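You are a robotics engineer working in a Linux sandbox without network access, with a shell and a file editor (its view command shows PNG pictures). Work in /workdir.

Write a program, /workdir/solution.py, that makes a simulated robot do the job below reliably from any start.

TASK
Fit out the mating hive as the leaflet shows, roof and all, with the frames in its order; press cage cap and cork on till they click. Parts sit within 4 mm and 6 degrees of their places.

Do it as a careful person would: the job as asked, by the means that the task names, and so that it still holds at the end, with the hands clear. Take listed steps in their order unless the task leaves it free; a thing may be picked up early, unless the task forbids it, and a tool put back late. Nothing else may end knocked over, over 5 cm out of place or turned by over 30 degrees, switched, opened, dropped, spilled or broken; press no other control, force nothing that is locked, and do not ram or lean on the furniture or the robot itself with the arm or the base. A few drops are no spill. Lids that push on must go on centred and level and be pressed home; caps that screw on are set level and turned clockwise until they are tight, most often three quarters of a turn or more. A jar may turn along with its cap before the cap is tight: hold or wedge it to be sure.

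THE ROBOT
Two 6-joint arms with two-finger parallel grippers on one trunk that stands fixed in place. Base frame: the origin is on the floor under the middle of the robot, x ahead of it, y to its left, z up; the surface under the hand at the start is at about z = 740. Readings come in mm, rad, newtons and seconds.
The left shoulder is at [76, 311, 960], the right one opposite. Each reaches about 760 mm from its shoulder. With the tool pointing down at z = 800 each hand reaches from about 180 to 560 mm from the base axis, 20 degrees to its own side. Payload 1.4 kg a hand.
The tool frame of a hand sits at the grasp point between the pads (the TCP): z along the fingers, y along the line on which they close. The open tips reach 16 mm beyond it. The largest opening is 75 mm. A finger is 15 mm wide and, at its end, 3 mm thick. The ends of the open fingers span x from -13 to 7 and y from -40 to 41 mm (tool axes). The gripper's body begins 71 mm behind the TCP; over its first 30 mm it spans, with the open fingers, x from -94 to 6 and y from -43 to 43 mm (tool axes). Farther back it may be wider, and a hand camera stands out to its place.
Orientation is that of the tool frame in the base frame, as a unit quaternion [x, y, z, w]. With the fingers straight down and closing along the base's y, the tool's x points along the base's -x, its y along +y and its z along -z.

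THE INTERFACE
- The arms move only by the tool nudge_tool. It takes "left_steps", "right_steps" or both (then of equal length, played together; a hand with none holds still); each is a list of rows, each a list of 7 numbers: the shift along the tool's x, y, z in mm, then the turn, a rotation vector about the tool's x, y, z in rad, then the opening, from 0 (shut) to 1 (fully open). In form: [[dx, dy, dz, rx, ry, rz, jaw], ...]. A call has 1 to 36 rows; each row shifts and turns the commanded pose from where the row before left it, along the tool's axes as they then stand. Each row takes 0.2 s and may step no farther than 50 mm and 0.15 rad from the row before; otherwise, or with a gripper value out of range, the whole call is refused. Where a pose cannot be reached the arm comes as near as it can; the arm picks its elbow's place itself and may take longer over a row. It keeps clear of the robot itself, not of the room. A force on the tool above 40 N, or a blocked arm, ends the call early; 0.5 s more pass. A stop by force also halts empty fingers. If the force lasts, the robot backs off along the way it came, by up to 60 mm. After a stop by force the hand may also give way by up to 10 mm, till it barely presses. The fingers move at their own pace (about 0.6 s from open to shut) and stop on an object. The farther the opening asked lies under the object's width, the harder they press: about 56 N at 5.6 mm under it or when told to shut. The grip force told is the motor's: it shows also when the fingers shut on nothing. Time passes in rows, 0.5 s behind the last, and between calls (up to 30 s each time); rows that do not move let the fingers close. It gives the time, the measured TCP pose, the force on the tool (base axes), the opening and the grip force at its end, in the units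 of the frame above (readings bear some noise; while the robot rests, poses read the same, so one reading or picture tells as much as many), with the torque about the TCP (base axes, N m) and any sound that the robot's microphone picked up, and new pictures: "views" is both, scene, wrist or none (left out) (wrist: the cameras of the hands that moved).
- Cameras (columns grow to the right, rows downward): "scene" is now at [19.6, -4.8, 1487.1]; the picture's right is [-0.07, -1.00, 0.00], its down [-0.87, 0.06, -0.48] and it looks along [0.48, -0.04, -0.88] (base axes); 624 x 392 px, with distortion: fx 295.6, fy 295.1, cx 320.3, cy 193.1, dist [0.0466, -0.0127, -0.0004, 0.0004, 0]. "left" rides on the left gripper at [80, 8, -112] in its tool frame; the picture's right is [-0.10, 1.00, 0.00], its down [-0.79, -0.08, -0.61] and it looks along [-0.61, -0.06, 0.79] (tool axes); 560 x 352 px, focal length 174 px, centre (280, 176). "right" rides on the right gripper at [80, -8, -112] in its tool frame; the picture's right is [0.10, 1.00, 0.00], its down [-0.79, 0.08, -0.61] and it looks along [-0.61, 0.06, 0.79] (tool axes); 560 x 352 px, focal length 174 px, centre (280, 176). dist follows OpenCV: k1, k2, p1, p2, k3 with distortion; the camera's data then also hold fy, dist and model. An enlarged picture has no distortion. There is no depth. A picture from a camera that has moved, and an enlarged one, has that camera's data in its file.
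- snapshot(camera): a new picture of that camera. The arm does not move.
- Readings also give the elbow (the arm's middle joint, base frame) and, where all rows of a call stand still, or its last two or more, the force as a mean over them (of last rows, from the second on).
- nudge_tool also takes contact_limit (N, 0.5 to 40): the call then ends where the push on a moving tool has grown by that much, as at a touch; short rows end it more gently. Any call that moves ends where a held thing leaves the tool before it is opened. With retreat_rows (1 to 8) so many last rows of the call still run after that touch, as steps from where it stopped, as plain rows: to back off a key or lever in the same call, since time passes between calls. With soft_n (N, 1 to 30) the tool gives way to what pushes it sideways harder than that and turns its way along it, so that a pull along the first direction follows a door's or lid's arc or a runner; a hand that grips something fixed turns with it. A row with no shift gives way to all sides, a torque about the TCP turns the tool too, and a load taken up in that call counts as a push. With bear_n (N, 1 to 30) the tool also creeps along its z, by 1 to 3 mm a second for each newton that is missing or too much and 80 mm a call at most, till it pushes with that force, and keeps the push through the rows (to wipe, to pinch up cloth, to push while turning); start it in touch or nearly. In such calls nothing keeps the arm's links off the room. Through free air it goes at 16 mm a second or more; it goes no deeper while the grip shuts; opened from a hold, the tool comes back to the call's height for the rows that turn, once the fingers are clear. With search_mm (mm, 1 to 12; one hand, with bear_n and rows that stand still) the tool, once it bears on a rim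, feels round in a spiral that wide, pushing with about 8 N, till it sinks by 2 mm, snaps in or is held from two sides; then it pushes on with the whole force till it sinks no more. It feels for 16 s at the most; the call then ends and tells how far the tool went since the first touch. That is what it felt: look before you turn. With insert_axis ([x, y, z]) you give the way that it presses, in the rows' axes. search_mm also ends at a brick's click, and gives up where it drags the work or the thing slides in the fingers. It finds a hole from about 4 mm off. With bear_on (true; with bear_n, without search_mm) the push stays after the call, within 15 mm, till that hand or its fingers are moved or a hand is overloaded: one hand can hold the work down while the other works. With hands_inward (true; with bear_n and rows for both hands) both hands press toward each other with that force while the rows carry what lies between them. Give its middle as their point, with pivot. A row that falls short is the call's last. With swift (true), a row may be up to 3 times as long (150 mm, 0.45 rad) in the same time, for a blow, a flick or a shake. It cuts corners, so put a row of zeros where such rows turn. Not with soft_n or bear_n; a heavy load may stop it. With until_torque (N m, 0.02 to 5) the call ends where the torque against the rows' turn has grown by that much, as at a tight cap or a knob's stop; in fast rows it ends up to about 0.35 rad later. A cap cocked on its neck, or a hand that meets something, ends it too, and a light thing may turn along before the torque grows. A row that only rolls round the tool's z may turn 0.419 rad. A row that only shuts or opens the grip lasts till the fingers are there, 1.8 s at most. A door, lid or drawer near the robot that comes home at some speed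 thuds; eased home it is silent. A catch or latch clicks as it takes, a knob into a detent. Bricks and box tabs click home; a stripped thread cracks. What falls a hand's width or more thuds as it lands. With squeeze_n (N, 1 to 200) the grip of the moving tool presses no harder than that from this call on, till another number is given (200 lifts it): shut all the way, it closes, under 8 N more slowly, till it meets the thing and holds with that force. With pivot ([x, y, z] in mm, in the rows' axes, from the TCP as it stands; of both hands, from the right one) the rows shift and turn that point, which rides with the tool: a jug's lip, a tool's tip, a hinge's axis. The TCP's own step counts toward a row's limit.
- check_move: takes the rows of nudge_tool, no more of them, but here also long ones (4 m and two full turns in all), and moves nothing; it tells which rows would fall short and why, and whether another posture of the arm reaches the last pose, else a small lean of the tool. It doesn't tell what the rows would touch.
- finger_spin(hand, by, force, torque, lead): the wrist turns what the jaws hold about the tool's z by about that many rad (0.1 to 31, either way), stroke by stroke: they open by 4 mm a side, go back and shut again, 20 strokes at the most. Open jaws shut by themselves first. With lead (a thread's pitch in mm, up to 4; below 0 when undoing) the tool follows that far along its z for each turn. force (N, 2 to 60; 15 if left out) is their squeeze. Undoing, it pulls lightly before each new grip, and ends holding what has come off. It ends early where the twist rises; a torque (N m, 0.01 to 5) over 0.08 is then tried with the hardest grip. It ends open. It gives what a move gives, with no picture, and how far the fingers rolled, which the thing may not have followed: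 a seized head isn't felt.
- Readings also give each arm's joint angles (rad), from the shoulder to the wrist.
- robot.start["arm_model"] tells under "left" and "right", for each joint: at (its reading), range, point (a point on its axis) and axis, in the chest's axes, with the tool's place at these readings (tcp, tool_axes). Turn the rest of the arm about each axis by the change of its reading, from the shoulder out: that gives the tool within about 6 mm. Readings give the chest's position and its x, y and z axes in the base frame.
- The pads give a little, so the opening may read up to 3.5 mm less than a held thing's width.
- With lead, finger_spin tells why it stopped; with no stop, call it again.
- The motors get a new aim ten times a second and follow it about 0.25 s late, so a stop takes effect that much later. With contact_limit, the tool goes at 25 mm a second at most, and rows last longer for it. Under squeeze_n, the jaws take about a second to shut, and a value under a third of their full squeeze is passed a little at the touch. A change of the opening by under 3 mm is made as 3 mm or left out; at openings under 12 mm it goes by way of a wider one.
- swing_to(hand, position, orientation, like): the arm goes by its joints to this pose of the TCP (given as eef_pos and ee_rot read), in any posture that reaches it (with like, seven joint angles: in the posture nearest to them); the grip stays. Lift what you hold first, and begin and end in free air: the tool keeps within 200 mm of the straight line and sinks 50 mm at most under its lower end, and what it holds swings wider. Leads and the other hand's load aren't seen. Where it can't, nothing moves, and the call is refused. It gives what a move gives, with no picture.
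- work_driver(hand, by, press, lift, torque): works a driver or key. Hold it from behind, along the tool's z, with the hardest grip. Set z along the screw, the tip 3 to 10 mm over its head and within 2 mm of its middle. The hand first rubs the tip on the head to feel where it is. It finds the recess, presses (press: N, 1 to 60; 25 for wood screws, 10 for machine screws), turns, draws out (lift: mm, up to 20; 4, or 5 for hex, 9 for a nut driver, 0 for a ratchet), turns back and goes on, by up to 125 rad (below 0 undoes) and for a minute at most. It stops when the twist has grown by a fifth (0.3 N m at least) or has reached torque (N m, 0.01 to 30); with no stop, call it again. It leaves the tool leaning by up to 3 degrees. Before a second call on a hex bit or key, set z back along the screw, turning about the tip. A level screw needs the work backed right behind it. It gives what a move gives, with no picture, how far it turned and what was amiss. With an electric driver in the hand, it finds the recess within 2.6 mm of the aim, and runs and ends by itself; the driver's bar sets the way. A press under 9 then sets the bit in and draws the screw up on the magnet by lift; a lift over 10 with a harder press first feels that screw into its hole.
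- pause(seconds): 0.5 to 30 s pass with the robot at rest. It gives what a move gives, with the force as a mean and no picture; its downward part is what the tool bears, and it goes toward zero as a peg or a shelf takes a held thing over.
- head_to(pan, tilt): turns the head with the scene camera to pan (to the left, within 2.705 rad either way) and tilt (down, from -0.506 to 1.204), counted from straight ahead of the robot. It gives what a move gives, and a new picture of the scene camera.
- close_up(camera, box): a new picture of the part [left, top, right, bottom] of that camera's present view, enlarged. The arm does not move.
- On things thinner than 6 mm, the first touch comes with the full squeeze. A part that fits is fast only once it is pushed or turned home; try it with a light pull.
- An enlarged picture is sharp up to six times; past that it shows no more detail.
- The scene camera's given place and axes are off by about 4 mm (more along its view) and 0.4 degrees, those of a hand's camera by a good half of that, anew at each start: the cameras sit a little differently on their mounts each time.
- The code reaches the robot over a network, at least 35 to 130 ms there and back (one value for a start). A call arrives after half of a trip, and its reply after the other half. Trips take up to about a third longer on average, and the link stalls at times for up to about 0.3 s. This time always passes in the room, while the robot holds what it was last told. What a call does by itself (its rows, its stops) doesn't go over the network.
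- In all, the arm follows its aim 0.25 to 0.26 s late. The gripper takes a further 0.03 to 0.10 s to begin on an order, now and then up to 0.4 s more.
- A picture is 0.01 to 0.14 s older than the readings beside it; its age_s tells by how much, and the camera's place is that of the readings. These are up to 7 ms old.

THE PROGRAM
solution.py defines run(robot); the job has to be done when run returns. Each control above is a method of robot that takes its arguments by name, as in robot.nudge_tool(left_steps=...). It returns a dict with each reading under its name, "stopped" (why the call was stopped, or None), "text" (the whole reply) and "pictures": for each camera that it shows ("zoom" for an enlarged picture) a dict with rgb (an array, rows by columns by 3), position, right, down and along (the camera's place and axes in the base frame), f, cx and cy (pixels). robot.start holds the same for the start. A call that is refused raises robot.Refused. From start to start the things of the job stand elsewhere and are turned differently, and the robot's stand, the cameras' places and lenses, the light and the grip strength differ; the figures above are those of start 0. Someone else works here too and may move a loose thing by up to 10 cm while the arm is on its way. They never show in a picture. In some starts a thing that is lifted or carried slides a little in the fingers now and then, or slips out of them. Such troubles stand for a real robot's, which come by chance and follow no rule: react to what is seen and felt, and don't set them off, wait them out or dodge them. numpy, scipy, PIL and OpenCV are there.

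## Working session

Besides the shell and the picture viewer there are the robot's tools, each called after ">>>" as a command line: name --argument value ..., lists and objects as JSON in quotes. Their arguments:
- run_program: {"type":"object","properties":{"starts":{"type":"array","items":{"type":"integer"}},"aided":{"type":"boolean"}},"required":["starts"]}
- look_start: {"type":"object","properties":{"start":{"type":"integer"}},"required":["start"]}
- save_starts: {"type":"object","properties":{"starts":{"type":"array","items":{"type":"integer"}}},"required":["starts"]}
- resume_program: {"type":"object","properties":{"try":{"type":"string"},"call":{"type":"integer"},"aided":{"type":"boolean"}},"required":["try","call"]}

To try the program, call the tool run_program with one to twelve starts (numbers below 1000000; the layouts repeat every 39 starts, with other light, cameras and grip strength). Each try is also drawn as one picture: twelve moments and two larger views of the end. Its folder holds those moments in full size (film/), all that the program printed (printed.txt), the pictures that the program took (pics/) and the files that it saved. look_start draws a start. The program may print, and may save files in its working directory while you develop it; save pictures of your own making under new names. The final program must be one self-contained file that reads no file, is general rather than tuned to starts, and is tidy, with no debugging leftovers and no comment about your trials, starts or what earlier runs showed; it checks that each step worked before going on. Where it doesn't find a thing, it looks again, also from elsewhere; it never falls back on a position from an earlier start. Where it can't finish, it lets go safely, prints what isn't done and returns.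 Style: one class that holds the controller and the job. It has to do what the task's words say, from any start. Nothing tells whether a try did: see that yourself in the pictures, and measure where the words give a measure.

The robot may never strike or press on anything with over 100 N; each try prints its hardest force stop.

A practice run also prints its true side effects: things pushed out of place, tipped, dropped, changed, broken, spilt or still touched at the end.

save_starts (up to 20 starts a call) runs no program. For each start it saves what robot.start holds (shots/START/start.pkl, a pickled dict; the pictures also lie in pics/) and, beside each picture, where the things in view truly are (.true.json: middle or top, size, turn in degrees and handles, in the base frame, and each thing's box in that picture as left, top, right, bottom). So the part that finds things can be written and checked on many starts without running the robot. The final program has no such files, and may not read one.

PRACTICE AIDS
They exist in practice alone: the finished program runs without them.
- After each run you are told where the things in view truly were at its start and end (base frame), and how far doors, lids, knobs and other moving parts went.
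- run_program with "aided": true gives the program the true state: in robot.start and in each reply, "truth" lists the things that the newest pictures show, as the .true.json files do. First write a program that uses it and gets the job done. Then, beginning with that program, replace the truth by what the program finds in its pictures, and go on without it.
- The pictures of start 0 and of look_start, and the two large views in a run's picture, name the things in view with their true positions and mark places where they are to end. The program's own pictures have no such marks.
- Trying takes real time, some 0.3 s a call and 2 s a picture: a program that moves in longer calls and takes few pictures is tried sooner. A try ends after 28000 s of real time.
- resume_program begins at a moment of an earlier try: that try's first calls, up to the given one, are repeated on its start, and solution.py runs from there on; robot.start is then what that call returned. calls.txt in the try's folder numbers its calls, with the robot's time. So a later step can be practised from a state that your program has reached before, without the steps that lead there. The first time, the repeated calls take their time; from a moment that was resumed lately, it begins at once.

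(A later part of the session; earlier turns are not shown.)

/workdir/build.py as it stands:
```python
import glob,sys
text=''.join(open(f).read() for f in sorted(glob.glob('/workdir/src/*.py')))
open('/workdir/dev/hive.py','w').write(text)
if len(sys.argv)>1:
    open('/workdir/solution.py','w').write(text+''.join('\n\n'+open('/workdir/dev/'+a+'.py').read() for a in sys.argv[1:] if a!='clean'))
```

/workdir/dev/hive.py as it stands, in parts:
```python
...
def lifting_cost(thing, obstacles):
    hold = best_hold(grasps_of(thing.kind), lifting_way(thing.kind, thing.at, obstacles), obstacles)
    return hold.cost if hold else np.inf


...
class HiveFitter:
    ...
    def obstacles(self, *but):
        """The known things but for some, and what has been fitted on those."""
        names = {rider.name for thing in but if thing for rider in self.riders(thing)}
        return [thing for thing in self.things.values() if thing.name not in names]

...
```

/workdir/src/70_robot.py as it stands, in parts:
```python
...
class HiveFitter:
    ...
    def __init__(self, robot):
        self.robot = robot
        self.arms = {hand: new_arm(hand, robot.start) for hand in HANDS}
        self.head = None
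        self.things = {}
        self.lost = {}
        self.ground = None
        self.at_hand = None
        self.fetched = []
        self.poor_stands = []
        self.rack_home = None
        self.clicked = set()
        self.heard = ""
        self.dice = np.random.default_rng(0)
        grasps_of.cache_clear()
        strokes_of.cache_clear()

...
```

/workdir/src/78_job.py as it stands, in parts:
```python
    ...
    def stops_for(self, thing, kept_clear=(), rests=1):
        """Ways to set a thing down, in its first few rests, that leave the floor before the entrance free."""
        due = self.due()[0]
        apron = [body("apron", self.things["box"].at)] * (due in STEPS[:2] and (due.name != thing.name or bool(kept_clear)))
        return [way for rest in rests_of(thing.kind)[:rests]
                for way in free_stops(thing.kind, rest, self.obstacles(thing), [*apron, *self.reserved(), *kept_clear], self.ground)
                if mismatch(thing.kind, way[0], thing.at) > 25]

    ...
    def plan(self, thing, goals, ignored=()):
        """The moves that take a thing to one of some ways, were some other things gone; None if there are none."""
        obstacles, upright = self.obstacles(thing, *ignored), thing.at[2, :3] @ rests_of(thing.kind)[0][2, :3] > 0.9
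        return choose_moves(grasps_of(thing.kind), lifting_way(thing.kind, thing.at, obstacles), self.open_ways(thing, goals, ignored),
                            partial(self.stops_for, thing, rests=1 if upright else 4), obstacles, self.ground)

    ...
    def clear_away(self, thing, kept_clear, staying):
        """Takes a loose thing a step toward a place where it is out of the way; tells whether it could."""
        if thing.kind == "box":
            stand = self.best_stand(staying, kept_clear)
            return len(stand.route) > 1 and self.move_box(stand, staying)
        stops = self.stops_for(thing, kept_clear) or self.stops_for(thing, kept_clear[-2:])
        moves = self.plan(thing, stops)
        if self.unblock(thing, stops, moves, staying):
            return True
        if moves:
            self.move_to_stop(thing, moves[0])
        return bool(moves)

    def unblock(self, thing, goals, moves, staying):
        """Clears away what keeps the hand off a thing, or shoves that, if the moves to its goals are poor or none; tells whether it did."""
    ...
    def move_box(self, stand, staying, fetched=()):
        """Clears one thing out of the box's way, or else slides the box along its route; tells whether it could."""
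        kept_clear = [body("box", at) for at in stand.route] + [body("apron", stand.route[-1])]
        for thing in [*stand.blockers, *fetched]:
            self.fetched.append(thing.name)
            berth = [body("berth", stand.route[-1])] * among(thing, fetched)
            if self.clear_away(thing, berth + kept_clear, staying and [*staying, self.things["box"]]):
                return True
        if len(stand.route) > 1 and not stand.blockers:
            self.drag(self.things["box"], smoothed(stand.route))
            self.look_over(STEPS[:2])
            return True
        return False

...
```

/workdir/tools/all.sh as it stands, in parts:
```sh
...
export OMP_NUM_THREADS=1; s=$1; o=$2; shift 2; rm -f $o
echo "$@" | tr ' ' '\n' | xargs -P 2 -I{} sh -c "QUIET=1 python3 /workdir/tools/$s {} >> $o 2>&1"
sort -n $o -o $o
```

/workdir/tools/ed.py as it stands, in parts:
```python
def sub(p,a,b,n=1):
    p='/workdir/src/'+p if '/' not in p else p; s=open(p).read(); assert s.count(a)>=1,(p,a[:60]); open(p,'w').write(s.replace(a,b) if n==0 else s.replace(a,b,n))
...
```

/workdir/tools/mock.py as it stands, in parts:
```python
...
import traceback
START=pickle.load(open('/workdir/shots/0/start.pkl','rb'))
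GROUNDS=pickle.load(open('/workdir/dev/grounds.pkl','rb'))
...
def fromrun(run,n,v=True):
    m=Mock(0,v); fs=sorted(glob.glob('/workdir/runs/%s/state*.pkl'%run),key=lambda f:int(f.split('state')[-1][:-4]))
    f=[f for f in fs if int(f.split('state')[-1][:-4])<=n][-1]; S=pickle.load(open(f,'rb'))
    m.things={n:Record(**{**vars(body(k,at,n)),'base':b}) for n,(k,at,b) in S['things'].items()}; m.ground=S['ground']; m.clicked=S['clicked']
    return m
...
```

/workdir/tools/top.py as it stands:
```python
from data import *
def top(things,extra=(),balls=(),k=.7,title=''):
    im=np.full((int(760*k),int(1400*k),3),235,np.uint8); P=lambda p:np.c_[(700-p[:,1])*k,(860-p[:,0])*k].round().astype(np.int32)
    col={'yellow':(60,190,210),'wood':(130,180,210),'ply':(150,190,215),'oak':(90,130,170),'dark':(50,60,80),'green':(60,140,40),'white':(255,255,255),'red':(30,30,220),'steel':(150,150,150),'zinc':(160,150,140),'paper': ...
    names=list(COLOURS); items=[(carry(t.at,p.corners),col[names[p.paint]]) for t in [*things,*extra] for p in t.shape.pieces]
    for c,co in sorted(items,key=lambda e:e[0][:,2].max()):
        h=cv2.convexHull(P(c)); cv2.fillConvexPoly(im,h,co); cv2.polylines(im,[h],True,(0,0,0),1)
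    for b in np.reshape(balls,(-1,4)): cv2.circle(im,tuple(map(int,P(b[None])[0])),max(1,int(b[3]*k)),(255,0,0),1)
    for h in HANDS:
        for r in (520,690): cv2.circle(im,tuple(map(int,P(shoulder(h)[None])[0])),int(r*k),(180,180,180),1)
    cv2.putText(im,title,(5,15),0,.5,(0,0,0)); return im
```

```bash
cd /workdir; cat > /tmp/e1.py <<'E'
import sys; sys.path[:0]=['/workdir/tools','/workdir']
from ed import *
sub('78_job.py','for thing in [*stand.blockers, *fetched]:','for thing in [*fetched, *stand.blockers]:')
sub('78_job.py','''        stops = self.stops_for(thing, kept_clear) or self.stops_for(thing, kept_clear[-2:])
        moves = self.plan(thing, stops)
        if self.unblock(thing, stops, moves, staying):
            return True
        if moves:
''','''        vacated = self.vacated.get(thing.name, [])
        for lanes in [vacated + kept_clear, kept_clear][not vacated:]:
            stops = self.stops_for(thing, lanes) or self.stops_for(thing, kept_clear[-2:])
            moves = self.plan(thing, stops)
            if moves:
                break
        if self.unblock(thing, stops, moves, staying):
            return True
        if moves:
            self.vacated[thing.name] = vacated + kept_clear
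''')
sub('70_robot.py','        self.fetched = []\n','        self.fetched = []\n        self.vacated = {}\n')
E
python3 /tmp/e1.py; python3 build.py; cd tools; cat all.sh; cp /tmp/m.txt /tmp/m_old.txt; (nohup ./all.sh mock.py /tmp/m.txt 1 16 11 36 $(seq 2 10) 0 12 13 14 15 $(seq 17 35) 37 38 >/dev/null 2>&1 &); cd ..; cat dev/hooks.py dev/full.py; cat tools/ev.sh
```

```text
#!/bin/bash
# all.sh script out starts...
export OMP_NUM_THREADS=1; s=$1; o=$2; shift 2; rm -f $o
echo "$@" | tr ' ' '\n' | xargs -P 2 -I{} sh -c "QUIET=1 python3 /workdir/tools/$s {} >> $o 2>&1"
sort -n $o -o $o
import pickle, time, traceback, json
np.set_printoptions(precision=1,suppress=True,linewidth=200)
KIND={'hive box':'box','mouse guard':'guard','frame feeder':'feeder','feeder float':'float','queen cage':'cage','cage cap':'cap','feed cork':'cork','hive roof':'roof','frame rack':'rack'}
def dd(A,B): return np.r_[B[:3,3]-A[:3,3],turn_of(B@inverse(A))/DEG]
def V(v,p=1): return '['+' '.join(('%.*f'%(p,x)).replace('-0.0','0').replace('.0','') if p else '%d'%round(x) for x in v)+']'
class Dev(HiveFitter):
    def __init__(s,robot):
        s.f=open('log.txt','w'); s.log=[]; s.t=0; s.n=0; s.truth=[]; s.t0=time.time(); s.looks=[]; s.np=0; s.alltruth={}
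        super().__init__(robot)
    def say(s,*a): print('%d|%.0f'%(s.n,s.t),*a,file=s.f,flush=True)
    def state(s):
        return dict(things={n:(t.kind,t.at,t.base) for n,t in s.things.items()},ground=s.ground,lost=dict(s.lost),clicked=set(s.clicked),head=s.head and Record(**{**vars(s.head),'image':None}),
            arms={h:{**vars(a),'held':a.held and a.held.name,'lens':None,'origin':a.origin} for h,a in s.arms.items()},n=s.n,t=s.t)
    def restore(s,S):
        s.things={n:Record(**{**vars(body(k,at,n)),'base':b}) for n,(k,at,b) in S['things'].items()}; s.ground,s.clicked,s.head,s.n,s.lost=S['ground'],S['clicked'],S['head'],S['n'],S.get('lost',{})
        for h,a in S['arms'].items(): vars(s.arms[h]).update({**a,'lens':s.arms[h].lens,'held':a['held'] and s.things[a['held']]})
    def order(s,control,**k):
        s.n+=1
        try: r=super().order(control,**k)
        except RuntimeError: s.n-=1; raise
        s.t=r.get('time_s',s.t); s.reply=r
        extra=[l for l in r.get('text','').split('\n') if l and not l.startswith(('time_s','left_','right_','chest','head pan','left joints','right joints','stops so far'))]
        if r.get('stopped') or (extra and control not in('snapshot','close_up','head_to')): s.say('   !',control,r.get('stopped'),extra)
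        if r.get('truth') is not None and r.get('pictures'):
            s.truth=[t for t in s.truth or [] if k.get('camera')=='scene' and all(t['name']!=u['name'] for u in r['truth'])]*(s.log[-1][1] in('snapshot','close_up') if s.log else 0)+r['truth']
            for t in s.truth: s.alltruth[t['name']+(str(np.round(np.array(t['centre'])/15)) if t['name']=='brood frame' else '')]=t
        s.log.append((s.n,control,{h:(a.aim,a.q,a.opening,a.held and a.held.name,a.sag,a.slack,r.get(h+'_contact_force'),r.get(h+'_ft_torque')) for h,a in s.arms.items()},s.t))
        return r
    def force(s,arm): return V(s.reply.get(arm.hand+'_contact_force',[0]),0)
    def true_rel(s,thing,truth=None):
        "estimate minus truth of a thing's middle, relative to the box where it is seen"
        def T(th):
            c=[t for t in truth or s.truth or [] if KIND.get(t['name'],t['name'])==th.kind]
            return min(c,key=lambda t:np.linalg.norm(t['centre']-middle_of(th))) if c else None
        t=T(thing)
        if not t: return ''
        e=middle_of(thing)-t['centre']; b=s.things.get('box'); tb=b and T(b); out='err'+V(e); tilt=np.arccos(thing.at[2,2].clip(-1,1))/DEG
        if t['tilt'] or tilt>2: out+=' tilt %s/%.0f'%(t['tilt'],tilt)
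        if tb and thing is not b:
            eb=middle_of(b)-tb['centre']; loc=(np.array(t['centre'])-tb['centre'])@spin(Z,tb['yaw']*DEG)[:3,:3]+b.shape.middle-thing.shape.middle
            if np.linalg.norm(loc[:2])<150: out='rel'+V((e-eb)@b.at[:3,:3])+out[out.index(']')+1:]+' TRUE%s y%.0f'%(V(loc),wrap((t['yaw']-tb['yaw'])*DEG)/DEG)
        return out
    def interpret(s,views,carrier=None,unsure=None,loose=False,guesses=(),depth=2.5):
        pre=s.state(); r=super().interpret(views,carrier,unsure,loose,guesses,depth)
        s.looks.append(dict(n=s.n,hand=carrier and carrier.hand,pre=pre,post=s.state(),unsure=unsure and unsure.name,loose=loose,guesses=guesses,views=[Record(**{**vars(v),'image':None}) for v in r.views],truth=s.truth))
        if not carrier: s.say('  head %.2f %s %.2f %s'%(support(r),unsure.name[:5],support(r,unsure),s.true_rel(unsure)))
        return r
    def look(s,arm,focus=None,with_head=False,**k):
        e0=tool_of(arm); g0=arm.grip if arm.held else None; s.truth=[]
        r=super().look(arm,focus,with_head,**k); ch=[t for t in [arm.held,k.get('unsure')] if t]
        s.say('  look',arm.hand[0],V(dd(e0,tool_of(arm))[:3]),'' if g0 is None else 'grip'+V(dd(pose(),inverse(arm.grip)@g0),0),'%.2f'%support(r),'st%.2f'%s.stereo(arm,tool_of(arm)) if with_head and arm.held else '',' ; '.join('%s %.2f %s'%(t.name[:5],support(r,t),s.true_rel(t)) for t in ch))
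        return r
    def settle(s,arm,goal,point,weights,within,tries=5):
        m0=correction(arm,goal,point,weights).miss; n=s.n; super().settle(arm,goal,point,weights,within,tries)
        if s.n>n: s.say('  settle %.1f>%.1f/%d'%(m0,correction(arm,goal,point,weights).miss,s.n-n))
    def pinch(s,thing,move):
        s.say('PINCH',thing.name,move.hand,'cost %.1f'%move.cost,'open',V(move.openings,0),'tool',V(move.tool[:3,3],0),'z',V((thing.at@move.tool)[:3,2]*10,0),'at',V(middle_of(thing),0))
        try: return super().pinch(thing,move)
        finally: s.say('  opening',s.arms[move.hand].opening)
    def feed(s,arm,at,point,lag=5.5):
        ok=super().feed(arm,at,point,lag); s.say('  feed','%.1f'%ok,V(dd(at,arm.held.at)),s.force(arm)); return ok
    def press(s,arm,force,till):
        a=tool_of(arm); super().press(arm,force,till); s.say('  press',V(dd(a,tool_of(arm))),s.force(arm),s.heard)
    def click_home(s,arm,part): s.say('  click_home',clicked(s.heard)); super().click_home(arm,part)
    def thread(s,arm,path): n=s.n; super().thread(arm,path)
    def show(s,arm,near,base): s.say('  show'); super().show(arm,near,base)
    def edge_away(s,arm): r=super().edge_away(arm); s.say('  ! edge_away',r); return r
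    def drag(s,thing,route): s.say('DRAG',thing.name,V(dd(route[0],route[-1]),0)); super().drag(thing,route)
    def shove(s,thing,st): s.say('SHOVE',thing.name,st.hand,'bearing'*int(st.bearing),V(middle_of(body(thing.kind,st.poses[-1]))-middle_of(thing),0),V(dd(thing.at,st.poses[-1])[5:],0)); a=thing.at; m=middle_of(thing); super().shove(thing,st); s.say('  shoved',V(middle_of(thing)-m,0),V(dd(a,thing.at)[5:],0))
    def move_to_stop(s,thing,m): s.say('STOP',thing.name,V(m.join[0,:3,3],0)); super().move_to_stop(thing,m)
    def refind(s,thing,views,reach): a=thing.at; c=super().refind(thing,views,reach); s.say('  refind',thing.name,'%.2f'%c,V(dd(a,thing.at),0),s.true_rel(thing)); return c
    def inspect(s,part,arm=None):
        ok=super().inspect(part,arm); sh,tu=off_seat(part.kind,s.things[part.name].at,s.things[part.base].at@part.seat); s.say('RESULT',part.name,ok,V(sh),V(tu/DEG)); return ok
    def seek(s,names,views,least,*a):
        had=set(s.things); d=super().seek(names,views,least,*a); T=list(s.alltruth.values())
        new=[t for n,t in s.things.items() if n not in had]
        if new or d: s.say('  seek',' ; '.join('%s%s %.2f %s'%('?'*any(t is o for o in d),t.name[:9],credit(t.proof),s.true_rel(t,T)) for t in new+d))
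        return d
    def survey(s):
        s.say('SURVEY'); first=not s.head; ok=super().survey()
        if first: s.leaf()
        return ok
    def leaf(s):
        if 'leaflet' in s.things:
            p=s.order('close_up',camera='scene',box=box_around(s.head,corners_of(s.things['leaflet']),2,6))['pictures']['zoom']; cv2.imwrite('leaf.png',p['rgb'][...,::-1])
    def persist(s,action):
        def logged():
            pickle.dump(s.state(),open('state%d.pkl'%s.n,'wb'))
            try: return action()
            except RuntimeError as e: s.say('TROUBLE',e); raise
        return super().persist(logged)
    def close(s):
        pickle.dump(dict(log=s.log,looks=s.looks),open('data.pkl','wb')); pickle.dump(s.alltruth,open('alltruth.pkl','wb')); s.say('real %.0f cpu %.0f'%(time.time()-s.t0,time.process_time()))
def main(robot,job):
    d=Dev(robot)
    try: job(d)
    except Exception: d.say(traceback.format_exc()); print('CRASH',traceback.format_exc()[-300:])
    finally: d.close()
def run(robot): main(robot,lambda d:d.run())
#!/bin/bash
# main events only
awk -F'|' -v a=${2:-0} -v b=${3:-99999} '$1+0>=a && $1+0<=b' runs/$1/log.txt | grep -E "TROUBLE|RESULT|DRAG|SHOVE|shoved|STOP|  ! |Error|real|refind" | sed -E 's/ +/ /g; s/; the commanded pose is now the measured one//g' | cut -c1-${W:-130}
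```

```bash
cd /workdir; sed -i '/def thread(s,arm,path): n=s.n/d' dev/hooks.py; python3 build.py hooks full
```

```text
(no output)
```

>>> run_program --starts '[78,81,82,83,87,91,99,94]' --aided true

```text
start 78: the program ran to its end; ended at 1597 s after 948 calls; force stops 0; side effects: none; picture: runs/032_start78/film.png
truly, at the start (base frame, mm): hive box middle [496.0, 12.0, 807.0], turned -83.0 degrees; landing board middle [617.0, 245.0, 753.0], turned 170.0 degrees; mouse guard middle [760.0, 351.0, 745.0], turned -179.0 degrees; foundation frame middle [457.0, 357.0, 797.0], turned -97.0 degrees; brood frame middle [447.0, 278.0, 797.0], turned -97.0 degrees; brood frame middle [462.0, 397.0, 797.0], turned -97.0 degrees; honey frame middle [452.0, 317.0, 797.0], turned -97.0 degrees; frame feeder middle [321.0, 204.0, 787.0], turned 1.0 degrees; feeder float middle [642.0, -65.0, 782.0], turned 1.0 degrees; crown board middle [378.0, -388.0, 755.0], turned -86.0 degrees; queen cage middle [659.0, 61.0, 776.0], turned 108.0 degrees; hive roof middle [653.0, -393.0, 773.0], turned -35.0 degrees; cage cap middle [436.0, -223.0, 746.0], turned 62.0 degrees; feed cork middle [345.0, -88.0, 752.0], turned -13.0 degrees; frame rack middle [451.0, 307.0, 787.0], turned -97.0 degrees; parts block middle [600.0, 360.0, 752.0], turned -90.0 degrees
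truly, at the end (base frame, mm): hive box middle [416.0, -67.0, 807.0], turned -156.0 degrees; landing board middle [385.0, 4.0, 759.0], turned -157.0 degrees; mouse guard middle [379.0, 15.0, 794.0], turned -156.0 degrees; brood frame middle [427.0, -68.0, 824.0], turned -156.0 degrees; frame feeder middle [351.0, -102.0, 824.0], turned -156.0 degrees; crown board middle [416.0, -71.0, 890.0], turned -156.0 degrees; queen cage middle [426.0, -25.0, 861.0], turned 24.0 degrees; hive roof middle [417.0, -71.0, 900.0], turned 24.0 degrees
Trouble: nothing is seen of the float.
The hive is fitted out.

start 81: the program ran to its end; ended at 1371 s after 929 calls; force stops 0; side effects: none; picture: runs/032_start81/film.png
truly, at the start (base frame, mm): hive box middle [470.0, -21.0, 807.0], turned -21.0 degrees; landing board middle [550.0, 191.0, 753.0], turned 42.0 degrees; mouse guard middle [459.0, 441.0, 745.0], turned -176.0 degrees; foundation frame middle [290.0, 347.0, 797.0], turned -88.0 degrees; brood frame middle [292.0, 267.0, 797.0], turned -88.0 degrees; brood frame middle [289.0, 387.0, 797.0], turned -88.0 degrees; honey frame middle [291.0, 312.0, 797.0], turned -92.0 degrees; frame feeder middle [430.0, 514.0, 787.0], turned -85.0 degrees; feeder float middle [240.0, 89.0, 782.0], turned 17.0 degrees; crown board middle [302.0, -318.0, 755.0], turned -93.0 degrees; queen cage middle [648.0, 346.0, 776.0], turned 92.0 degrees; hive roof middle [506.0, -317.0, 773.0], turned -93.0 degrees; cage cap middle [261.0, -38.0, 746.0], turned 111.0 degrees; feed cork middle [254.0, -89.0, 752.0], turned -164.0 degrees; frame rack middle [292.0, 297.0, 787.0], turned -88.0 degrees; parts block middle [500.0, 360.0, 752.0], turned -90.0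 degrees
truly, at the end (base frame, mm): hive box middle [371.0, 57.0, 807.0], turned 30.0 degrees; landing board middle [409.0, -8.0, 759.0], turned 30.0 degrees; mouse guard middle [415.0, -20.0, 794.0], turned 30.0 degrees; crown board middle [367.0, 61.0, 890.0], turned 30.0 degrees; queen cage middle [362.0, 16.0, 861.0], turned 30.0 degrees; hive roof middle [369.0, 61.0, 900.0], turned 30.0 degrees; cage cap middle [362.0, 16.0, 896.0], turned -113.0 degrees; feed cork middle [412.0, 131.0, 885.0], turned 127.0 degrees; frame rack middle [292.0, 297.0, 787.0], turned -88.0 degrees
The hive is fitted out.

start 82: the program ran to its end; ended at 991 s after 411 calls; force stops 0; side effects: none; picture: runs/032_start82/film.png
truly, at the start (base frame, mm): hive box middle [609.0, -92.0, 807.0], turned 59.0 degrees; landing board middle [694.0, 152.0, 753.0], turned -119.0 degrees; mouse guard middle [770.0, 388.0, 745.0], turned 135.0 degrees; foundation frame middle [437.0, 326.0, 797.0], turned -87.0 degrees; brood frame middle [441.0, 246.0, 797.0], turned -87.0 degrees; brood frame middle [435.0, 366.0, 797.0], turned -87.0 degrees; honey frame middle [439.0, 286.0, 797.0], turned -87.0 degrees; frame feeder middle [393.0, 58.0, 787.0], turned -166.0 degrees; feeder float middle [564.0, 154.0, 782.0], turned 167.0 degrees; crown board middle [437.0, -410.0, 755.0], turned -96.0 degrees; queen cage middle [626.0, 450.0, 776.0], turned 6.0 degrees; hive roof middle [709.0, -425.0, 773.0], turned 17.0 degrees; cage cap middle [409.0, -150.0, 746.0], turned -90.0 degrees; feed cork middle [407.0, -84.0, 752.0], turned -44.0 degrees; frame rack middle [440.0, 276.0, 787.0], turned -87.0 degrees
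truly, at the end (base frame, mm): hive box middle [455.0, -44.0, 807.0], turned -131.0 degrees; landing board middle [397.0, 6.0, 759.0], turned -132.0 degrees; mouse guard middle [793.0, 406.0, 745.0], turned 128.0 degrees; foundation frame middle [437.0, 326.0, 797.0], turned -87.0 degrees; brood frame middle [441.0, 246.0, 797.0], turned -87.0 degrees; brood frame middle [435.0, 366.0, 797.0], turned -87.0 degrees; honey frame middle [439.0, 286.0, 797.0], turned -87.0 degrees; frame feeder middle [450.0, -241.0, 787.0], turned 90.0 degrees; feeder float middle [564.0, 154.0, 782.0], turned 167.0 degrees; crown board middle [437.0, -410.0, 755.0], turned -96.0 degrees; queen cage middle [597.0, 447.0, 748.0], turned 5.0 degrees; hive roof middle [709.0, -425.0, 773.0], turned 17.0 degrees; cage cap middle [473.0, -599.0, 746.0], turned 152.0 degrees; feed cork middle [493.0, 501.0, 752.0], turned -122.0 degrees
Trouble: the cage is gone.
Trouble: no hand can bring the guard to its place.
Trouble: no hand can bring the guard to its place.
Trouble: no hand can bring the guard to its place.
Trouble: no hand can bring the guard to its place.
Trouble: no hand can bring the guard to its place.
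Trouble: no hand can bring the guard to its place.
Trouble: no hand can bring the guard to its place.
Trouble: no hand can bring the guard to its place.
Not fitted: guard, foundation frame, brood frame, second brood frame, honey frame, feeder, float, crown board, cage, cork, cap, roof.

start 83: the program ran to its end; ended at 2709 s after 685 calls; force stops 0; side effects: none; picture: runs/032_start83/film.png
truly, at the start (base frame, mm): hive box middle [577.0, -67.0, 807.0], turned 95.0 degrees; landing board middle [680.0, 192.0, 753.0], turned 66.0 degrees; mouse guard middle [541.0, 258.0, 745.0], turned 106.0 degrees; foundation frame middle [408.0, 303.0, 797.0], turned -87.0 degrees; brood frame middle [412.0, 223.0, 797.0], turned -87.0 degrees; brood frame middle [406.0, 343.0, 797.0], turned -87.0 degrees; honey frame middle [410.0, 263.0, 797.0], turned -87.0 degrees; frame feeder middle [403.0, -87.0, 787.0], turned 178.0 degrees; feeder float middle [338.0, 42.0, 782.0], turned 4.0 degrees; crown board middle [450.0, -450.0, 755.0], turned -66.0 degrees; queen cage middle [575.0, 355.0, 776.0], turned 96.0 degrees; hive roof middle [701.0, -433.0, 773.0], turned -98.0 degrees; cage cap middle [506.0, -274.0, 746.0], turned 159.0 degrees; feed cork middle [332.0, -210.0, 752.0], turned 82.0 degrees; frame rack middle [410.0, 253.0, 787.0], turned -87.0 degrees
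truly, at the end (base frame, mm): hive box middle [471.0, -60.0, 807.0], turned -126.0 degrees; landing board middle [396.0, -4.0, 758.0], turned -131.0 degrees; mouse guard middle [450.0, 540.0, 745.0], turned -148.0 degrees; foundation frame middle [408.0, 303.0, 797.0], turned -87.0 degrees; brood frame middle [412.0, 223.0, 797.0], turned -87.0 degrees; brood frame middle [406.0, 343.0, 797.0], turned -87.0 degrees; honey frame middle [410.0, 263.0, 797.0], turned -87.0 degrees; frame feeder middle [569.0, -299.0, 787.0], turned 150.0 degrees; feeder float middle [427.0, 420.0, 782.0], turned 90.0 degrees; crown board middle [450.0, -450.0, 755.0], turned -66.0 degrees; queen cage middle [575.0, 355.0, 776.0], turned 96.0 degrees; hive roof middle [701.0, -433.0, 773.0], turned -98.0 degrees; cage cap middle [506.0, -274.0, 746.0], turned 159.0 degrees; feed cork middle [450.0, -279.0, 752.0], turned -144.0 degrees
Trouble: the landing board is gone.
Trouble: nothing is seen of the landing board.
Trouble: nothing is seen of the landing board.
Trouble: nothing is seen of the landing board.
Trouble: nothing is seen of the landing board.
Trouble: nothing is seen of the landing board.
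Trouble: nothing is seen of the landing board.
Trouble: nothing is seen of the landing board.
Not fitted: landing board, guard, foundation frame, brood frame, second brood frame, honey frame, feeder, float, crown board, cage, cork, cap, roof.

start 87: the program ran to its end; ended at 2776 s after 1797 calls; force stops 0; side effects: none; picture: runs/032_start87/film.png
truly, at the start (base frame, mm): hive box middle [409.0, 9.0, 807.0], turned -100.0 degrees; landing board middle [477.0, 230.0, 753.0], turned 93.0 degrees; mouse guard middle [516.0, 478.0, 760.0], turned -114.0 degrees; foundation frame middle [305.0, 433.0, 797.0], turned -86.0 degrees; brood frame middle [311.0, 353.0, 797.0], turned -86.0 degrees; brood frame middle [303.0, 473.0, 797.0], turned -86.0 degrees; honey frame middle [308.0, 393.0, 797.0], turned -86.0 degrees; frame feeder middle [315.0, 299.0, 797.0], turned -86.0 degrees; feeder float middle [236.0, 149.0, 782.0], turned 128.0 degrees; crown board middle [304.0, -292.0, 755.0], turned -88.0 degrees; queen cage middle [589.0, 183.0, 776.0], turned 51.0 degrees; hive roof middle [555.0, -331.0, 773.0], turned -7.0 degrees; cage cap middle [605.0, -154.0, 746.0], turned 107.0 degrees; feed cork middle [236.0, -18.0, 752.0], turned -166.0 degrees; frame rack middle [309.0, 383.0, 787.0], turned -86.0 degrees; parts block middle [461.0, 443.0, 752.0], turned -88.0 degrees
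truly, at the end (base frame, mm): hive box middle [348.0, 19.0, 807.0], turned -172.0 degrees; landing board middle [333.0, 109.0, 758.0], turned -168.0 degrees; mouse guard middle [516.0, 478.0, 760.0], turned -114.0 degrees; foundation frame middle [306.0, 433.0, 797.0], turned -86.0 degrees; brood frame middle [311.0, 353.0, 797.0], turned -86.0 degrees; brood frame middle [303.0, 473.0, 797.0], turned -86.0 degrees; honey frame middle [308.0, 393.0, 797.0], turned -86.0 degrees; frame feeder middle [532.0, 285.0, 787.0], turned -150.0 degrees; feeder float middle [490.0, 585.0, 782.0], turned -122.0 degrees; crown board middle [304.0, -292.0, 755.0], turned -88.0 degrees; queen cage middle [589.0, 183.0, 776.0], turned 51.0 degrees; hive roof middle [555.0, -331.0, 773.0], turned -7.0 degrees; cage cap middle [605.0, -154.0, 746.0], turned 107.0 degrees; feed cork middle [514.0, -156.0, 752.0], turned -27.0 degrees; frame rack middle [309.0, 383.0, 787.0], turned -86.0 degrees; parts block middle [461.0, 443.0, 752.0], turned -88.0 degrees
Trouble: the landing board doesn't go in.
Trouble: the landing board isn't between the fingers.
Trouble: the landing board isn't between the fingers.
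Trouble: the landing board isn't between the fingers.
Trouble: the landing board isn't between the fingers.
Trouble: the landing board isn't where it was.
Not fitted: landing board, guard, foundation frame, brood frame, second brood frame, honey frame, feeder, float, crown board, cage, cork, cap, roof.

start 91: the program ran to its end; ended at 1552 s after 1065 calls; force stops 0; side effects: none; picture: runs/032_start91/film.png
truly, at the start (base frame, mm): hive box middle [441.0, -139.0, 807.0], turned -89.0 degrees; landing board middle [645.0, -6.0, 753.0], turned -58.0 degrees; mouse guard middle [533.0, 321.0, 745.0], turned 85.0 degrees; foundation frame middle [411.0, 220.0, 797.0], turned -93.0 degrees; brood frame middle [407.0, 141.0, 797.0], turned -93.0 degrees; brood frame middle [413.0, 260.0, 797.0], turned -93.0 degrees; honey frame middle [409.0, 181.0, 797.0], turned -93.0 degrees; frame feeder middle [405.0, 86.0, 797.0], turned -93.0 degrees; feeder float middle [307.0, -281.0, 782.0], turned 170.0 degrees; crown board middle [377.0, -499.0, 755.0], turned -85.0 degrees; queen cage middle [684.0, 184.0, 776.0], turned -144.0 degrees; hive roof middle [589.0, -441.0, 773.0], turned -93.0 degrees; cage cap middle [395.0, -334.0, 746.0], turned 27.0 degrees; feed cork middle [307.0, -56.0, 752.0], turned 55.0 degrees; frame rack middle [409.0, 171.0, 787.0], turned -93.0 degrees; parts block middle [600.0, 210.0, 752.0], turned -90.0 degrees
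truly, at the end (base frame, mm): hive box middle [473.0, -154.0, 807.0], turned -127.0 degrees; landing board middle [413.0, -108.0, 759.0], turned -127.0 degrees; mouse guard middle [402.0, -100.0, 794.0], turned -127.0 degrees; brood frame middle [483.0, -149.0, 824.0], turned -128.0 degrees; crown board middle [474.0, -156.0, 890.0], turned -128.0 degrees; queen cage middle [461.0, -111.0, 861.0], turned -127.0 degrees; hive roof middle [476.0, -156.0, 900.0], turned 52.0 degrees
The hive is fitted out.

start 99: the program ran to its end; ended at 1715 s after 1196 calls; force stops 0; side effects: none; picture: runs/032_start99/film.png
truly, at the start (base frame, mm): hive box middle [608.0, -37.0, 807.0], turned 166.0 degrees; landing board middle [696.0, 138.0, 753.0], turned 2.0 degrees; mouse guard middle [667.0, 252.0, 745.0], turned -83.0 degrees; foundation frame middle [434.0, 305.0, 797.0], turned -93.0 degrees; brood frame middle [429.0, 225.0, 797.0], turned -93.0 degrees; brood frame middle [436.0, 345.0, 797.0], turned -93.0 degrees; honey frame middle [432.0, 265.0, 797.0], turned -93.0 degrees; frame feeder middle [457.0, 489.0, 787.0], turned -103.0 degrees; feeder float middle [408.0, 26.0, 782.0], turned 7.0 degrees; crown board middle [425.0, -360.0, 755.0], turned -94.0 degrees; queen cage middle [580.0, 506.0, 776.0], turned 63.0 degrees; hive roof middle [640.0, -336.0, 773.0], turned -95.0 degrees; cage cap middle [416.0, -203.0, 746.0], turned -55.0 degrees; feed cork middle [418.0, -129.0, 752.0], turned -18.0 degrees; frame rack middle [431.0, 255.0, 787.0], turned -93.0 degrees
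truly, at the end (base frame, mm): hive box middle [478.0, -46.0, 807.0], turned -122.0 degrees; landing board middle [414.0, -5.0, 759.0], turned -122.0 degrees; mouse guard middle [402.0, 2.0, 794.0], turned -122.0 degrees; hive roof middle [484.0, -47.0, 900.0], turned -122.0 degrees
The hive is fitted out.

start 94: the program ran to its end; ended at 1907 s after 714 calls; force stops 0; side effects: none; picture: runs/032_start94/film.png
truly, at the start (base frame, mm): hive box middle [568.0, -132.0, 807.0], turned -93.0 degrees; landing board middle [761.0, 62.0, 753.0], turned 104.0 degrees; mouse guard middle [651.0, 102.0, 745.0], turned -51.0 degrees; foundation frame middle [516.0, 203.0, 797.0], turned -89.0 degrees; brood frame middle [517.0, 123.0, 797.0], turned -89.0 degrees; brood frame middle [515.0, 243.0, 797.0], turned -89.0 degrees; honey frame middle [517.0, 163.0, 797.0], turned -89.0 degrees; frame feeder middle [518.0, 68.0, 797.0], turned -89.0 degrees; feeder float middle [421.0, -74.0, 782.0], turned -20.0 degrees; crown board middle [477.0, -472.0, 755.0], turned -94.0 degrees; queen cage middle [733.0, -81.0, 776.0], turned -25.0 degrees; hive roof middle [686.0, -485.0, 773.0], turned -85.0 degrees; cage cap middle [497.0, -314.0, 746.0], turned -39.0 degrees; feed cork middle [437.0, -300.0, 752.0], turned -146.0 degrees; frame rack middle [517.0, 153.0, 787.0], turned -89.0 degrees
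truly, at the end (base frame, mm): hive box middle [500.0, -141.0, 807.0], turned -116.0 degrees; landing board middle [760.0, 60.0, 753.0], turned 101.0 degrees; mouse guard middle [496.0, -398.0, 745.0], turned -30.0 degrees; foundation frame middle [513.0, 207.0, 797.0], turned -88.0 degrees; brood frame middle [516.0, 129.0, 797.0], turned -90.0 degrees; brood frame middle [512.0, 247.0, 797.0], turned -88.0 degrees; honey frame middle [514.0, 167.0, 797.0], turned -88.0 degrees; frame feeder middle [453.0, 457.0, 787.0], turned -90.0 degrees; feeder float middle [390.0, -401.0, 782.0], turned 0.0 degrees; crown board middle [491.0, -601.0, 755.0], turned -91.0 degrees; queen cage middle [690.0, -12.0, 748.0], turned -35.0 degrees; hive roof middle [686.0, -485.0, 773.0], turned -85.0 degrees; cage cap middle [451.0, -443.0, 746.0], turned 96.0 degrees; feed cork middle [436.0, 392.0, 752.0], turned 118.0 degrees
Trouble: the cork is gone.
Trouble: the cage is gone.
Trouble: no hand can bring the landing board to its place.
Trouble: no hand can bring the landing board to its place.
Trouble: no hand can bring the landing board to its place.
Trouble: no hand can bring the landing board to its place.
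Trouble: no hand can bring the landing board to its place.
Trouble: no hand can bring the landing board to its place.
Trouble: no hand can bring the landing board to its place.
Trouble: no hand can bring the landing board to its place.
Not fitted: landing board, guard, foundation frame, brood frame, second brood frame, honey frame, feeder, float, crown board, cage, cork, cap, roof.
```

```bash
cd /workdir; cat /tmp/m.txt | grep -E "FAIL|HIT|Trace" | cut -c1-420; wc -l /tmp/m.txt; W=150 tools/ev.sh 032_start87 | head -120
```

```text
16 1196s sim1292 looks136 drag(rack) stop(crown,r3) drag(box) draw(landi,l20,-0) draw(landi,l20,-0) draw(landi,l40,-0) draw(landi,l60,-0) draw(landi,r100,-0) stop(landi,r10) stop(guard,r28) draw(cage,r20,-0) stop(cage,r20) drag(box) drag(rack) HIT(box -5 glide:1988<let_go:2406) stop(float,l5) stop(landi,r3) lan:r10 shove(guard,r100,-39) gua:r15 gua:r5 fou:l13 bro:l13 sec:l13 hon:l14 fee:r11 stop(float,l2) flo:l16 sto
11 784s sim1387 looks148 <flo21> stop(landi,r4) <flo21> drag(box) stop(float,l8) drag(box) drag(rack) HIT(box -3 glide:1988<let_go:2406) drag(rack) drag(rack) stop(roof,r1) drag(box) drag(rack) lan:r13 gua:l13 gua:r2 stop(found,l2) fou:l8 stop(brood,l2) bro:r7 stop(secon,l2) sec:r4 stop(honey,l2) hon:r4 stop(feede,l1) fee:r3 stop(float,l2) flo:r3 drag(rack) cro:r4 drag(rack) drag(rack) stop(cage,l23) cag:l10 drag(rac
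25 154s sim926 looks96 stop(feede,l1) drag(box) stop(cap,r5) stop(float,l2) drag(box) stop(landi,l14) lan:r10 stop(guard,l11) HIT(table -3 glide:1988<let_go:2406) gua:l5 gua:r2 fou:l4 bro:l3 sec:l3 hon:l4 fee:l4 flo:l4 cro:r2 cag:l10 cor:r11 cap:r5 roo:r3
34 /tmp/m.txt
22|65 STOP float [490 580 740]
50|155 STOP landing board [550 300 740]
76|215 DRAG box [-60 140 0 0 0 96]
91|250 STOP landing board [310 -100 740]
229|471 TROUBLE the landing board doesn't go in
296|579 RESULT landing board True [-1 0 0] [0 0 0]
296|579 STOP cork [510 -160 740]
322|655 DRAG box [40 -80 0 0 0 24]
348|728 RESULT landing board False [-1.8 -6.8 0.1] [0 -0.1 -3.2]
369|754 RESULT landing board True [0.2 0 0] [0 0 0]
369|754 DRAG box [-20 -40 0 0 0 -12]
391|825 RESULT landing board False [-1.8 -5.4 0.1] [0 0 -1.9]
415|862 RESULT landing board True [-1.4 0 0] [0 0 0]
415|862 DRAG box [40 20 0 0 0 -12]
438|931 RESULT landing board True [-0.3 -0.2 0] [0 0 -0.8]
438|931 DRAG box [-80 40 0 0 0 96]
463|1005 RESULT landing board False [1.2 -0.4 0] [0 -0.1 -5.9]
467|1009 refind landing board 0.00 [0 0 0 0 0 0] rel[5.2 25.8 1.9] tilt 4/1 TRUE[-4.3 -106.4 4.5] y-9
471|1013 refind landing board 0.00 [0 0 0 0 0 0] rel[5.3 26.1 1.9] tilt 4/1 TRUE[-4.3 -106.4 4.5] y-9
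476|1022 TROUBLE the landing board isn't between the fingers
492|1039 refind landing board 0.00 [0 0 0 0 0 0] rel[5 25.9 1.9] tilt 4/1 TRUE[-4.3 -106.4 4.5] y-9
496|1042 refind landing board 0.00 [0 0 0 0 0 0] rel[5.2 25.9 1.9] tilt 4/1 TRUE[-4.3 -106.4 4.5] y-9
501|1050 TROUBLE the landing board isn't between the fingers
517|1067 refind landing board 0.00 [0 0 0 0 0 0] rel[5 25.4 1.9] tilt 4/1 TRUE[-4.3 -106.4 4.5] y-9
521|1070 refind landing board 0.00 [0 0 0 0 0 0] rel[5 25.8 1.9] tilt 4/1 TRUE[-4.3 -106.4 4.5] y-9
527|1080 TROUBLE the landing board isn't between the fingers
543|1097 refind landing board 0.00 [0 0 0 0 0 0] rel[5 25.7 1.9] tilt 4/1 TRUE[-4.3 -106.4 4.5] y-9
547|1100 refind landing board 0.00 [0 0 0 0 0 0] rel[5.4 25.9 1.9] tilt 4/1 TRUE[-4.3 -106.4 4.5] y-9
553|1110 TROUBLE the landing board isn't between the fingers
569|1127 refind landing board 0.52 [25 -2 0 0 0 -1] rel[-1 0.8 1.9] tilt 4/1 TRUE[-4.3 -106.4 4.5] y-9
569|1127 TROUBLE the landing board isn't where it was
660|1245 RESULT landing board False [1.2 -4.9 0.1] [0 0 0]
681|1271 RESULT landing board True [-0.2 0 0] [0 0 -0.1]
681|1271 DRAG box [60 -100 0 0 0 96]
709|1348 RESULT landing board False [2.2 -14.7 0.4] [2.3 0.4 3.7]
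709|1348 STOP feeder [490 220 740]
735|1387 STOP feeder [490 220 740]
759|1417 STOP feeder [490 220 740]
783|1446 STOP feeder [490 220 740]
804|1473 STOP feeder [490 220 740]
827|1502 STOP feeder [490 220 740]
852|1534 STOP feeder [490 220 740]
875|1564 STOP feeder [490 220 740]
903|1598 STOP feeder [490 220 740]
929|1630 STOP feeder [490 220 740]
958|1665 STOP feeder [530 280 740]
986|1702 STOP feeder [530 280 740]
1016|1738 STOP feeder [530 280 740]
1042|1772 STOP feeder [530 280 740]
1070|1808 STOP feeder [530 280 740]
1092|1836 STOP feeder [530 280 740]
1123|1875 STOP feeder [530 280 740]
1153|1912 STOP feeder [530 280 740]
1184|1952 STOP feeder [530 280 740]
1210|1986 STOP feeder [530 280 740]
1237|2021 STOP feeder [530 280 740]
1267|2060 STOP feeder [530 280 740]
1296|2097 STOP feeder [530 280 740]
1325|2136 STOP feeder [530 280 740]
1355|2174 STOP feeder [530 280 740]
1384|2212 STOP feeder [530 280 740]
1415|2253 STOP feeder [530 280 740]
1446|2293 STOP feeder [530 280 740]
1473|2330 STOP feeder [530 280 740]
1501|2368 STOP feeder [530 280 740]
1532|2410 STOP feeder [530 280 740]
1560|2448 STOP feeder [530 280 740]
1591|2490 STOP feeder [530 280 740]
1621|2530 STOP feeder [530 280 740]
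1654|2574 STOP feeder [530 280 740]
1682|2613 STOP feeder [530 280 740]
1711|2653 STOP feeder [530 280 740]
1737|2690 STOP feeder [530 280 740]
1766|2729 STOP feeder [530 280 740]
1797|2776 real 4181 cpu 734
```

```bash
cd /workdir/tools; export OMP_NUM_THREADS=1; sleep 200; cat /tmp/m.txt | grep -E "^(1|36|9|4|5) " | cut -c1-520; cat > d_.py <<'E'
from mock import *
from top import top
ims=[]
for run,n in (('032_start87',296),('032_start87',740),('032_start82',400),('032_start83',600),('032_start94',700),('032_start82',0)):
    m=fromrun(run,n or 25); ims.append(top(m.things.values(),k=.42,title='%s %d'%(run,n)))
cv2.imwrite('/tmp/m.png',np.vstack([np.hstack(ims[:2]),np.hstack(ims[2:4]),np.hstack(ims[4:])]))
m=fromrun('032_start87',296); g=m.things['guard']; print(g.at.round(2)); print(lifting_cost(g,m.obstacles(g)),lifting_cost(g,[]))
E
python3 d_.py; cd ..; W=150 tools/ev.sh 032_start82;  W=150 tools/ev.sh 032_start83
```

```text
36 414s sim947 looks96 drag(rack) stop(cork,r2) drag(box) stop(float,r2) stop(landi,l13) lan:l20 gua:l14 gua:r1 fou:l14 bro:l17 sec:l14 stop(honey,l3) hon:r6 fee:l10 flo:r3 cro:r4 stop(cage,l8) cag:r7 cor:r3 cap:r8 shove(roof,r80,2) roo:r10
1 2528s sim1486 looks153 stop(float,l4) stop(cork,r3) drag(box) shove(crown,r100,5) stop(crown,r14) drag(box) draw(landi,l60,0) draw(landi,r100,0) stop(landi,r10) stop(float,l2) shove(guard,l80,1) draw(guard,l120,-0) draw(guard,r60,-0) shove(guard,l120,-71) stop(guard,r8) drag(rack) draw(cage,l80,0) drag(box) stop(cage,l18) drag(box) stop(cap,r9) stop(landi,r2) lan:r5 stop(guard,r4) gua:r14 gua:r6 fou:l7 bro:l7 sec:l7 hon:l7 fee:l8 flo:l9 stop(crown,r10) cro:r8 stop(cage,l12) cag:l6 cor:r7 cap:r11 draw(roof,r120,-0
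4 425s sim1104 looks112 draw(landi,l40,0) draw(guard,l40,-0) shove(guard,l20,-3) draw(guard,l40,0) draw(guard,l120,0) draw(guard,l40,0) draw(guard,l120,0) shove(guard,l120,69) stop(cork,l2) stop(cap,r3) stop(feede,r2) drag(box) drag(box) lan:l10 stop(guard,l8) gua:l13 gua:r2 fou:l7 bro:l7 sec:l7 hon:l7 fee:r6 flo:l10 cro:r3 stop(cage,l7) cag:l6 cor:l14 cap:r8 roo:r12
5 810s sim1105 looks117 drag(rack) shove(guard,l80,-35) shove(guard,l60,-25) draw(guard,l40,0) shove(guard,l60,-39) stop(feede,r2) drag(box) drag(box) stop(float,r3) stop(landi,l10) stop(landi,l2) lan:l17 stop(guard,l5) gua:l13 gua:r2 fou:l9 bro:l9 sec:l10 hon:l9 fee:r4 flo:r3 stop(crown,r1) cro:r1 cag:l6 stop(cork,r3) cor:r3 cap:r5 draw(roof,r120,0) shove(roof,r80,18) roo:r10
9 188s sim873 looks91 <cor17> stop(float,l8) <cor17> drag(box) stop(landi,l2) lan:l3 stop(guard,l5) gua:l4 gua:l5 fou:l3 bro:l4 sec:l3 hon:l5 fee:l6 flo:l4 cro:r6 cag:l5 stop(cork,r6) cor:l3 cap:r7 stop(roof,r2) roo:l5
[[ -0.44  -0.84   0.31 507.5 ]
 [ -0.89   0.37  -0.27 476.56]
 [  0.11  -0.4   -0.91 795.39]
 [ -0.    -0.    -0.     1.  ]]
1.4155384912853568 1.1286188156201742
26|98 SHOVE landing board left bearing [6 19 0] [0]
40|165 shoved [14 29 0] [-1]
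40|165 SHOVE guard left bearing [-12 38 0] [0]
52|217 shoved [4 -8 0] [-2]
52|217 STOP cage [490 60 740]
56|234 refind cage 0.05 [0 0 0 0 0 0] err[30.3 5.2 28.5] tilt 86/0
56|234 TROUBLE the cage is gone
71|258 SHOVE guard left bearing [-11 38 0] [0]
80|301 refind guard 0.77 [0 0 0 0 0 0] err[-2.8 0.5 1.3] tilt 60/60
80|301 shoved [2 47 0] [-13]
80|301 SHOVE guard left bearing [-18 -8 0] [0]
89|330 shoved [-20 -5 0] [-2]
89|330 SHOVE guard left bearing [-29 -28 0] [0]
98|359 shoved [-33 -29 0] [-1]
98|359 SHOVE guard left [-37 33 0] [2]
107|391 shoved [-37 36 0] [5]
107|391 SHOVE guard left [30 -33 0] [19]
117|419 shoved [31 -39 0] [18]
117|419 SHOVE guard left bearing [-9 18 0] [0]
129|445 refind guard 0.76 [21 27 0 0 0 -9] err[1.3 2.3 1.2] tilt 60/60
129|445 shoved [18 37 0] [-10]
129|445 SHOVE guard left [48 -37 0] [26]
139|480 shoved [44 -48 0] [13]
139|480 SHOVE guard left bearing [-6 19 0] [0]
150|505 shoved [16 25 0] [-18]
150|505 STOP cork [490 500 740]
181|565 STOP cap [470 -600 740]
213|624 STOP feeder [450 -240 740]
238|670 DRAG box [-140 60 0 0 0 168]
257|715 DRAG box [-40 20 0 0 0 60]
272|748 STOP landing board [590 540 740]
357|899 RESULT landing board True [2.1 -1 0] [0 0 -0.6]
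357|899 TROUBLE no hand can bring the guard to its place
369|919 TROUBLE no hand can bring the guard to its place
376|919 TROUBLE no hand can bring the guard to its place
383|919 TROUBLE no hand can bring the guard to its place
390|919 TROUBLE no hand can bring the guard to its place
397|919 TROUBLE no hand can bring the guard to its place
404|919 TROUBLE no hand can bring the guard to its place
411|919 TROUBLE no hand can bring the guard to its place
411|919 real 2088 cpu 465
19|45 SHOVE guard left [0 18 0] [28]
31|99 refind guard 0.48 [0 0 0 0 0 0] err[2.6 0.9 1.3] tilt 60/60
31|99 shoved [-4 12 0] [17]
31|99 SHOVE guard left [-1 6 0] [10]
40|128 shoved [-4 6 0] [11]
40|128 SHOVE guard left bearing [13 15 0] [0]
49|151 shoved [23 15 0] [2]
49|151 SHOVE guard left [-12 -30 0] [-2]
58|177 refind guard 0.50 [0 0 0 0 0 0] err[2.8 0.5 1.3] tilt 60/60
58|177 shoved [-16 -32 0] [-1]
58|177 SHOVE guard left [1 -35 0] [25]
67|202 shoved [-1 -34 0] [24]
67|202 SHOVE guard left [4 -19 0] [21]
76|225 shoved [8 -18 0] [24]
76|225 STOP feeder [370 -280 740]
101|274 STOP float [430 420 740]
126|320 DRAG box [-180 100 0 0 0 -96]
144|365 STOP feeder [570 -300 740]
170|414 STOP landing board [450 -180 740]
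209|472 STOP landing board [450 -180 740]
275|575 RESULT landing board True [-0.8 0 0] [0 0 0]
275|575 DRAG box [40 -60 0 0 0 -132]
303|663 RESULT landing board False [-1.2 -16.1 0.4] [2.2 0.6 -4.9]
303|663 STOP cork [450 -280 740]
330|706 STOP guard [465 513 744]
359|749 DRAG box [40 -20 0 0 0 12]
374|786 STOP landing board [330 -640 740]
378|791 refind landing board 0.03 [0 0 0 0 0 0] rel[-12.7 -38.2 1] tilt 3/3 TRUE[-1.2 -98.1 5.5] y-5
378|791 TROUBLE the landing board is gone
685|2709 real 6717 cpu 2553
```

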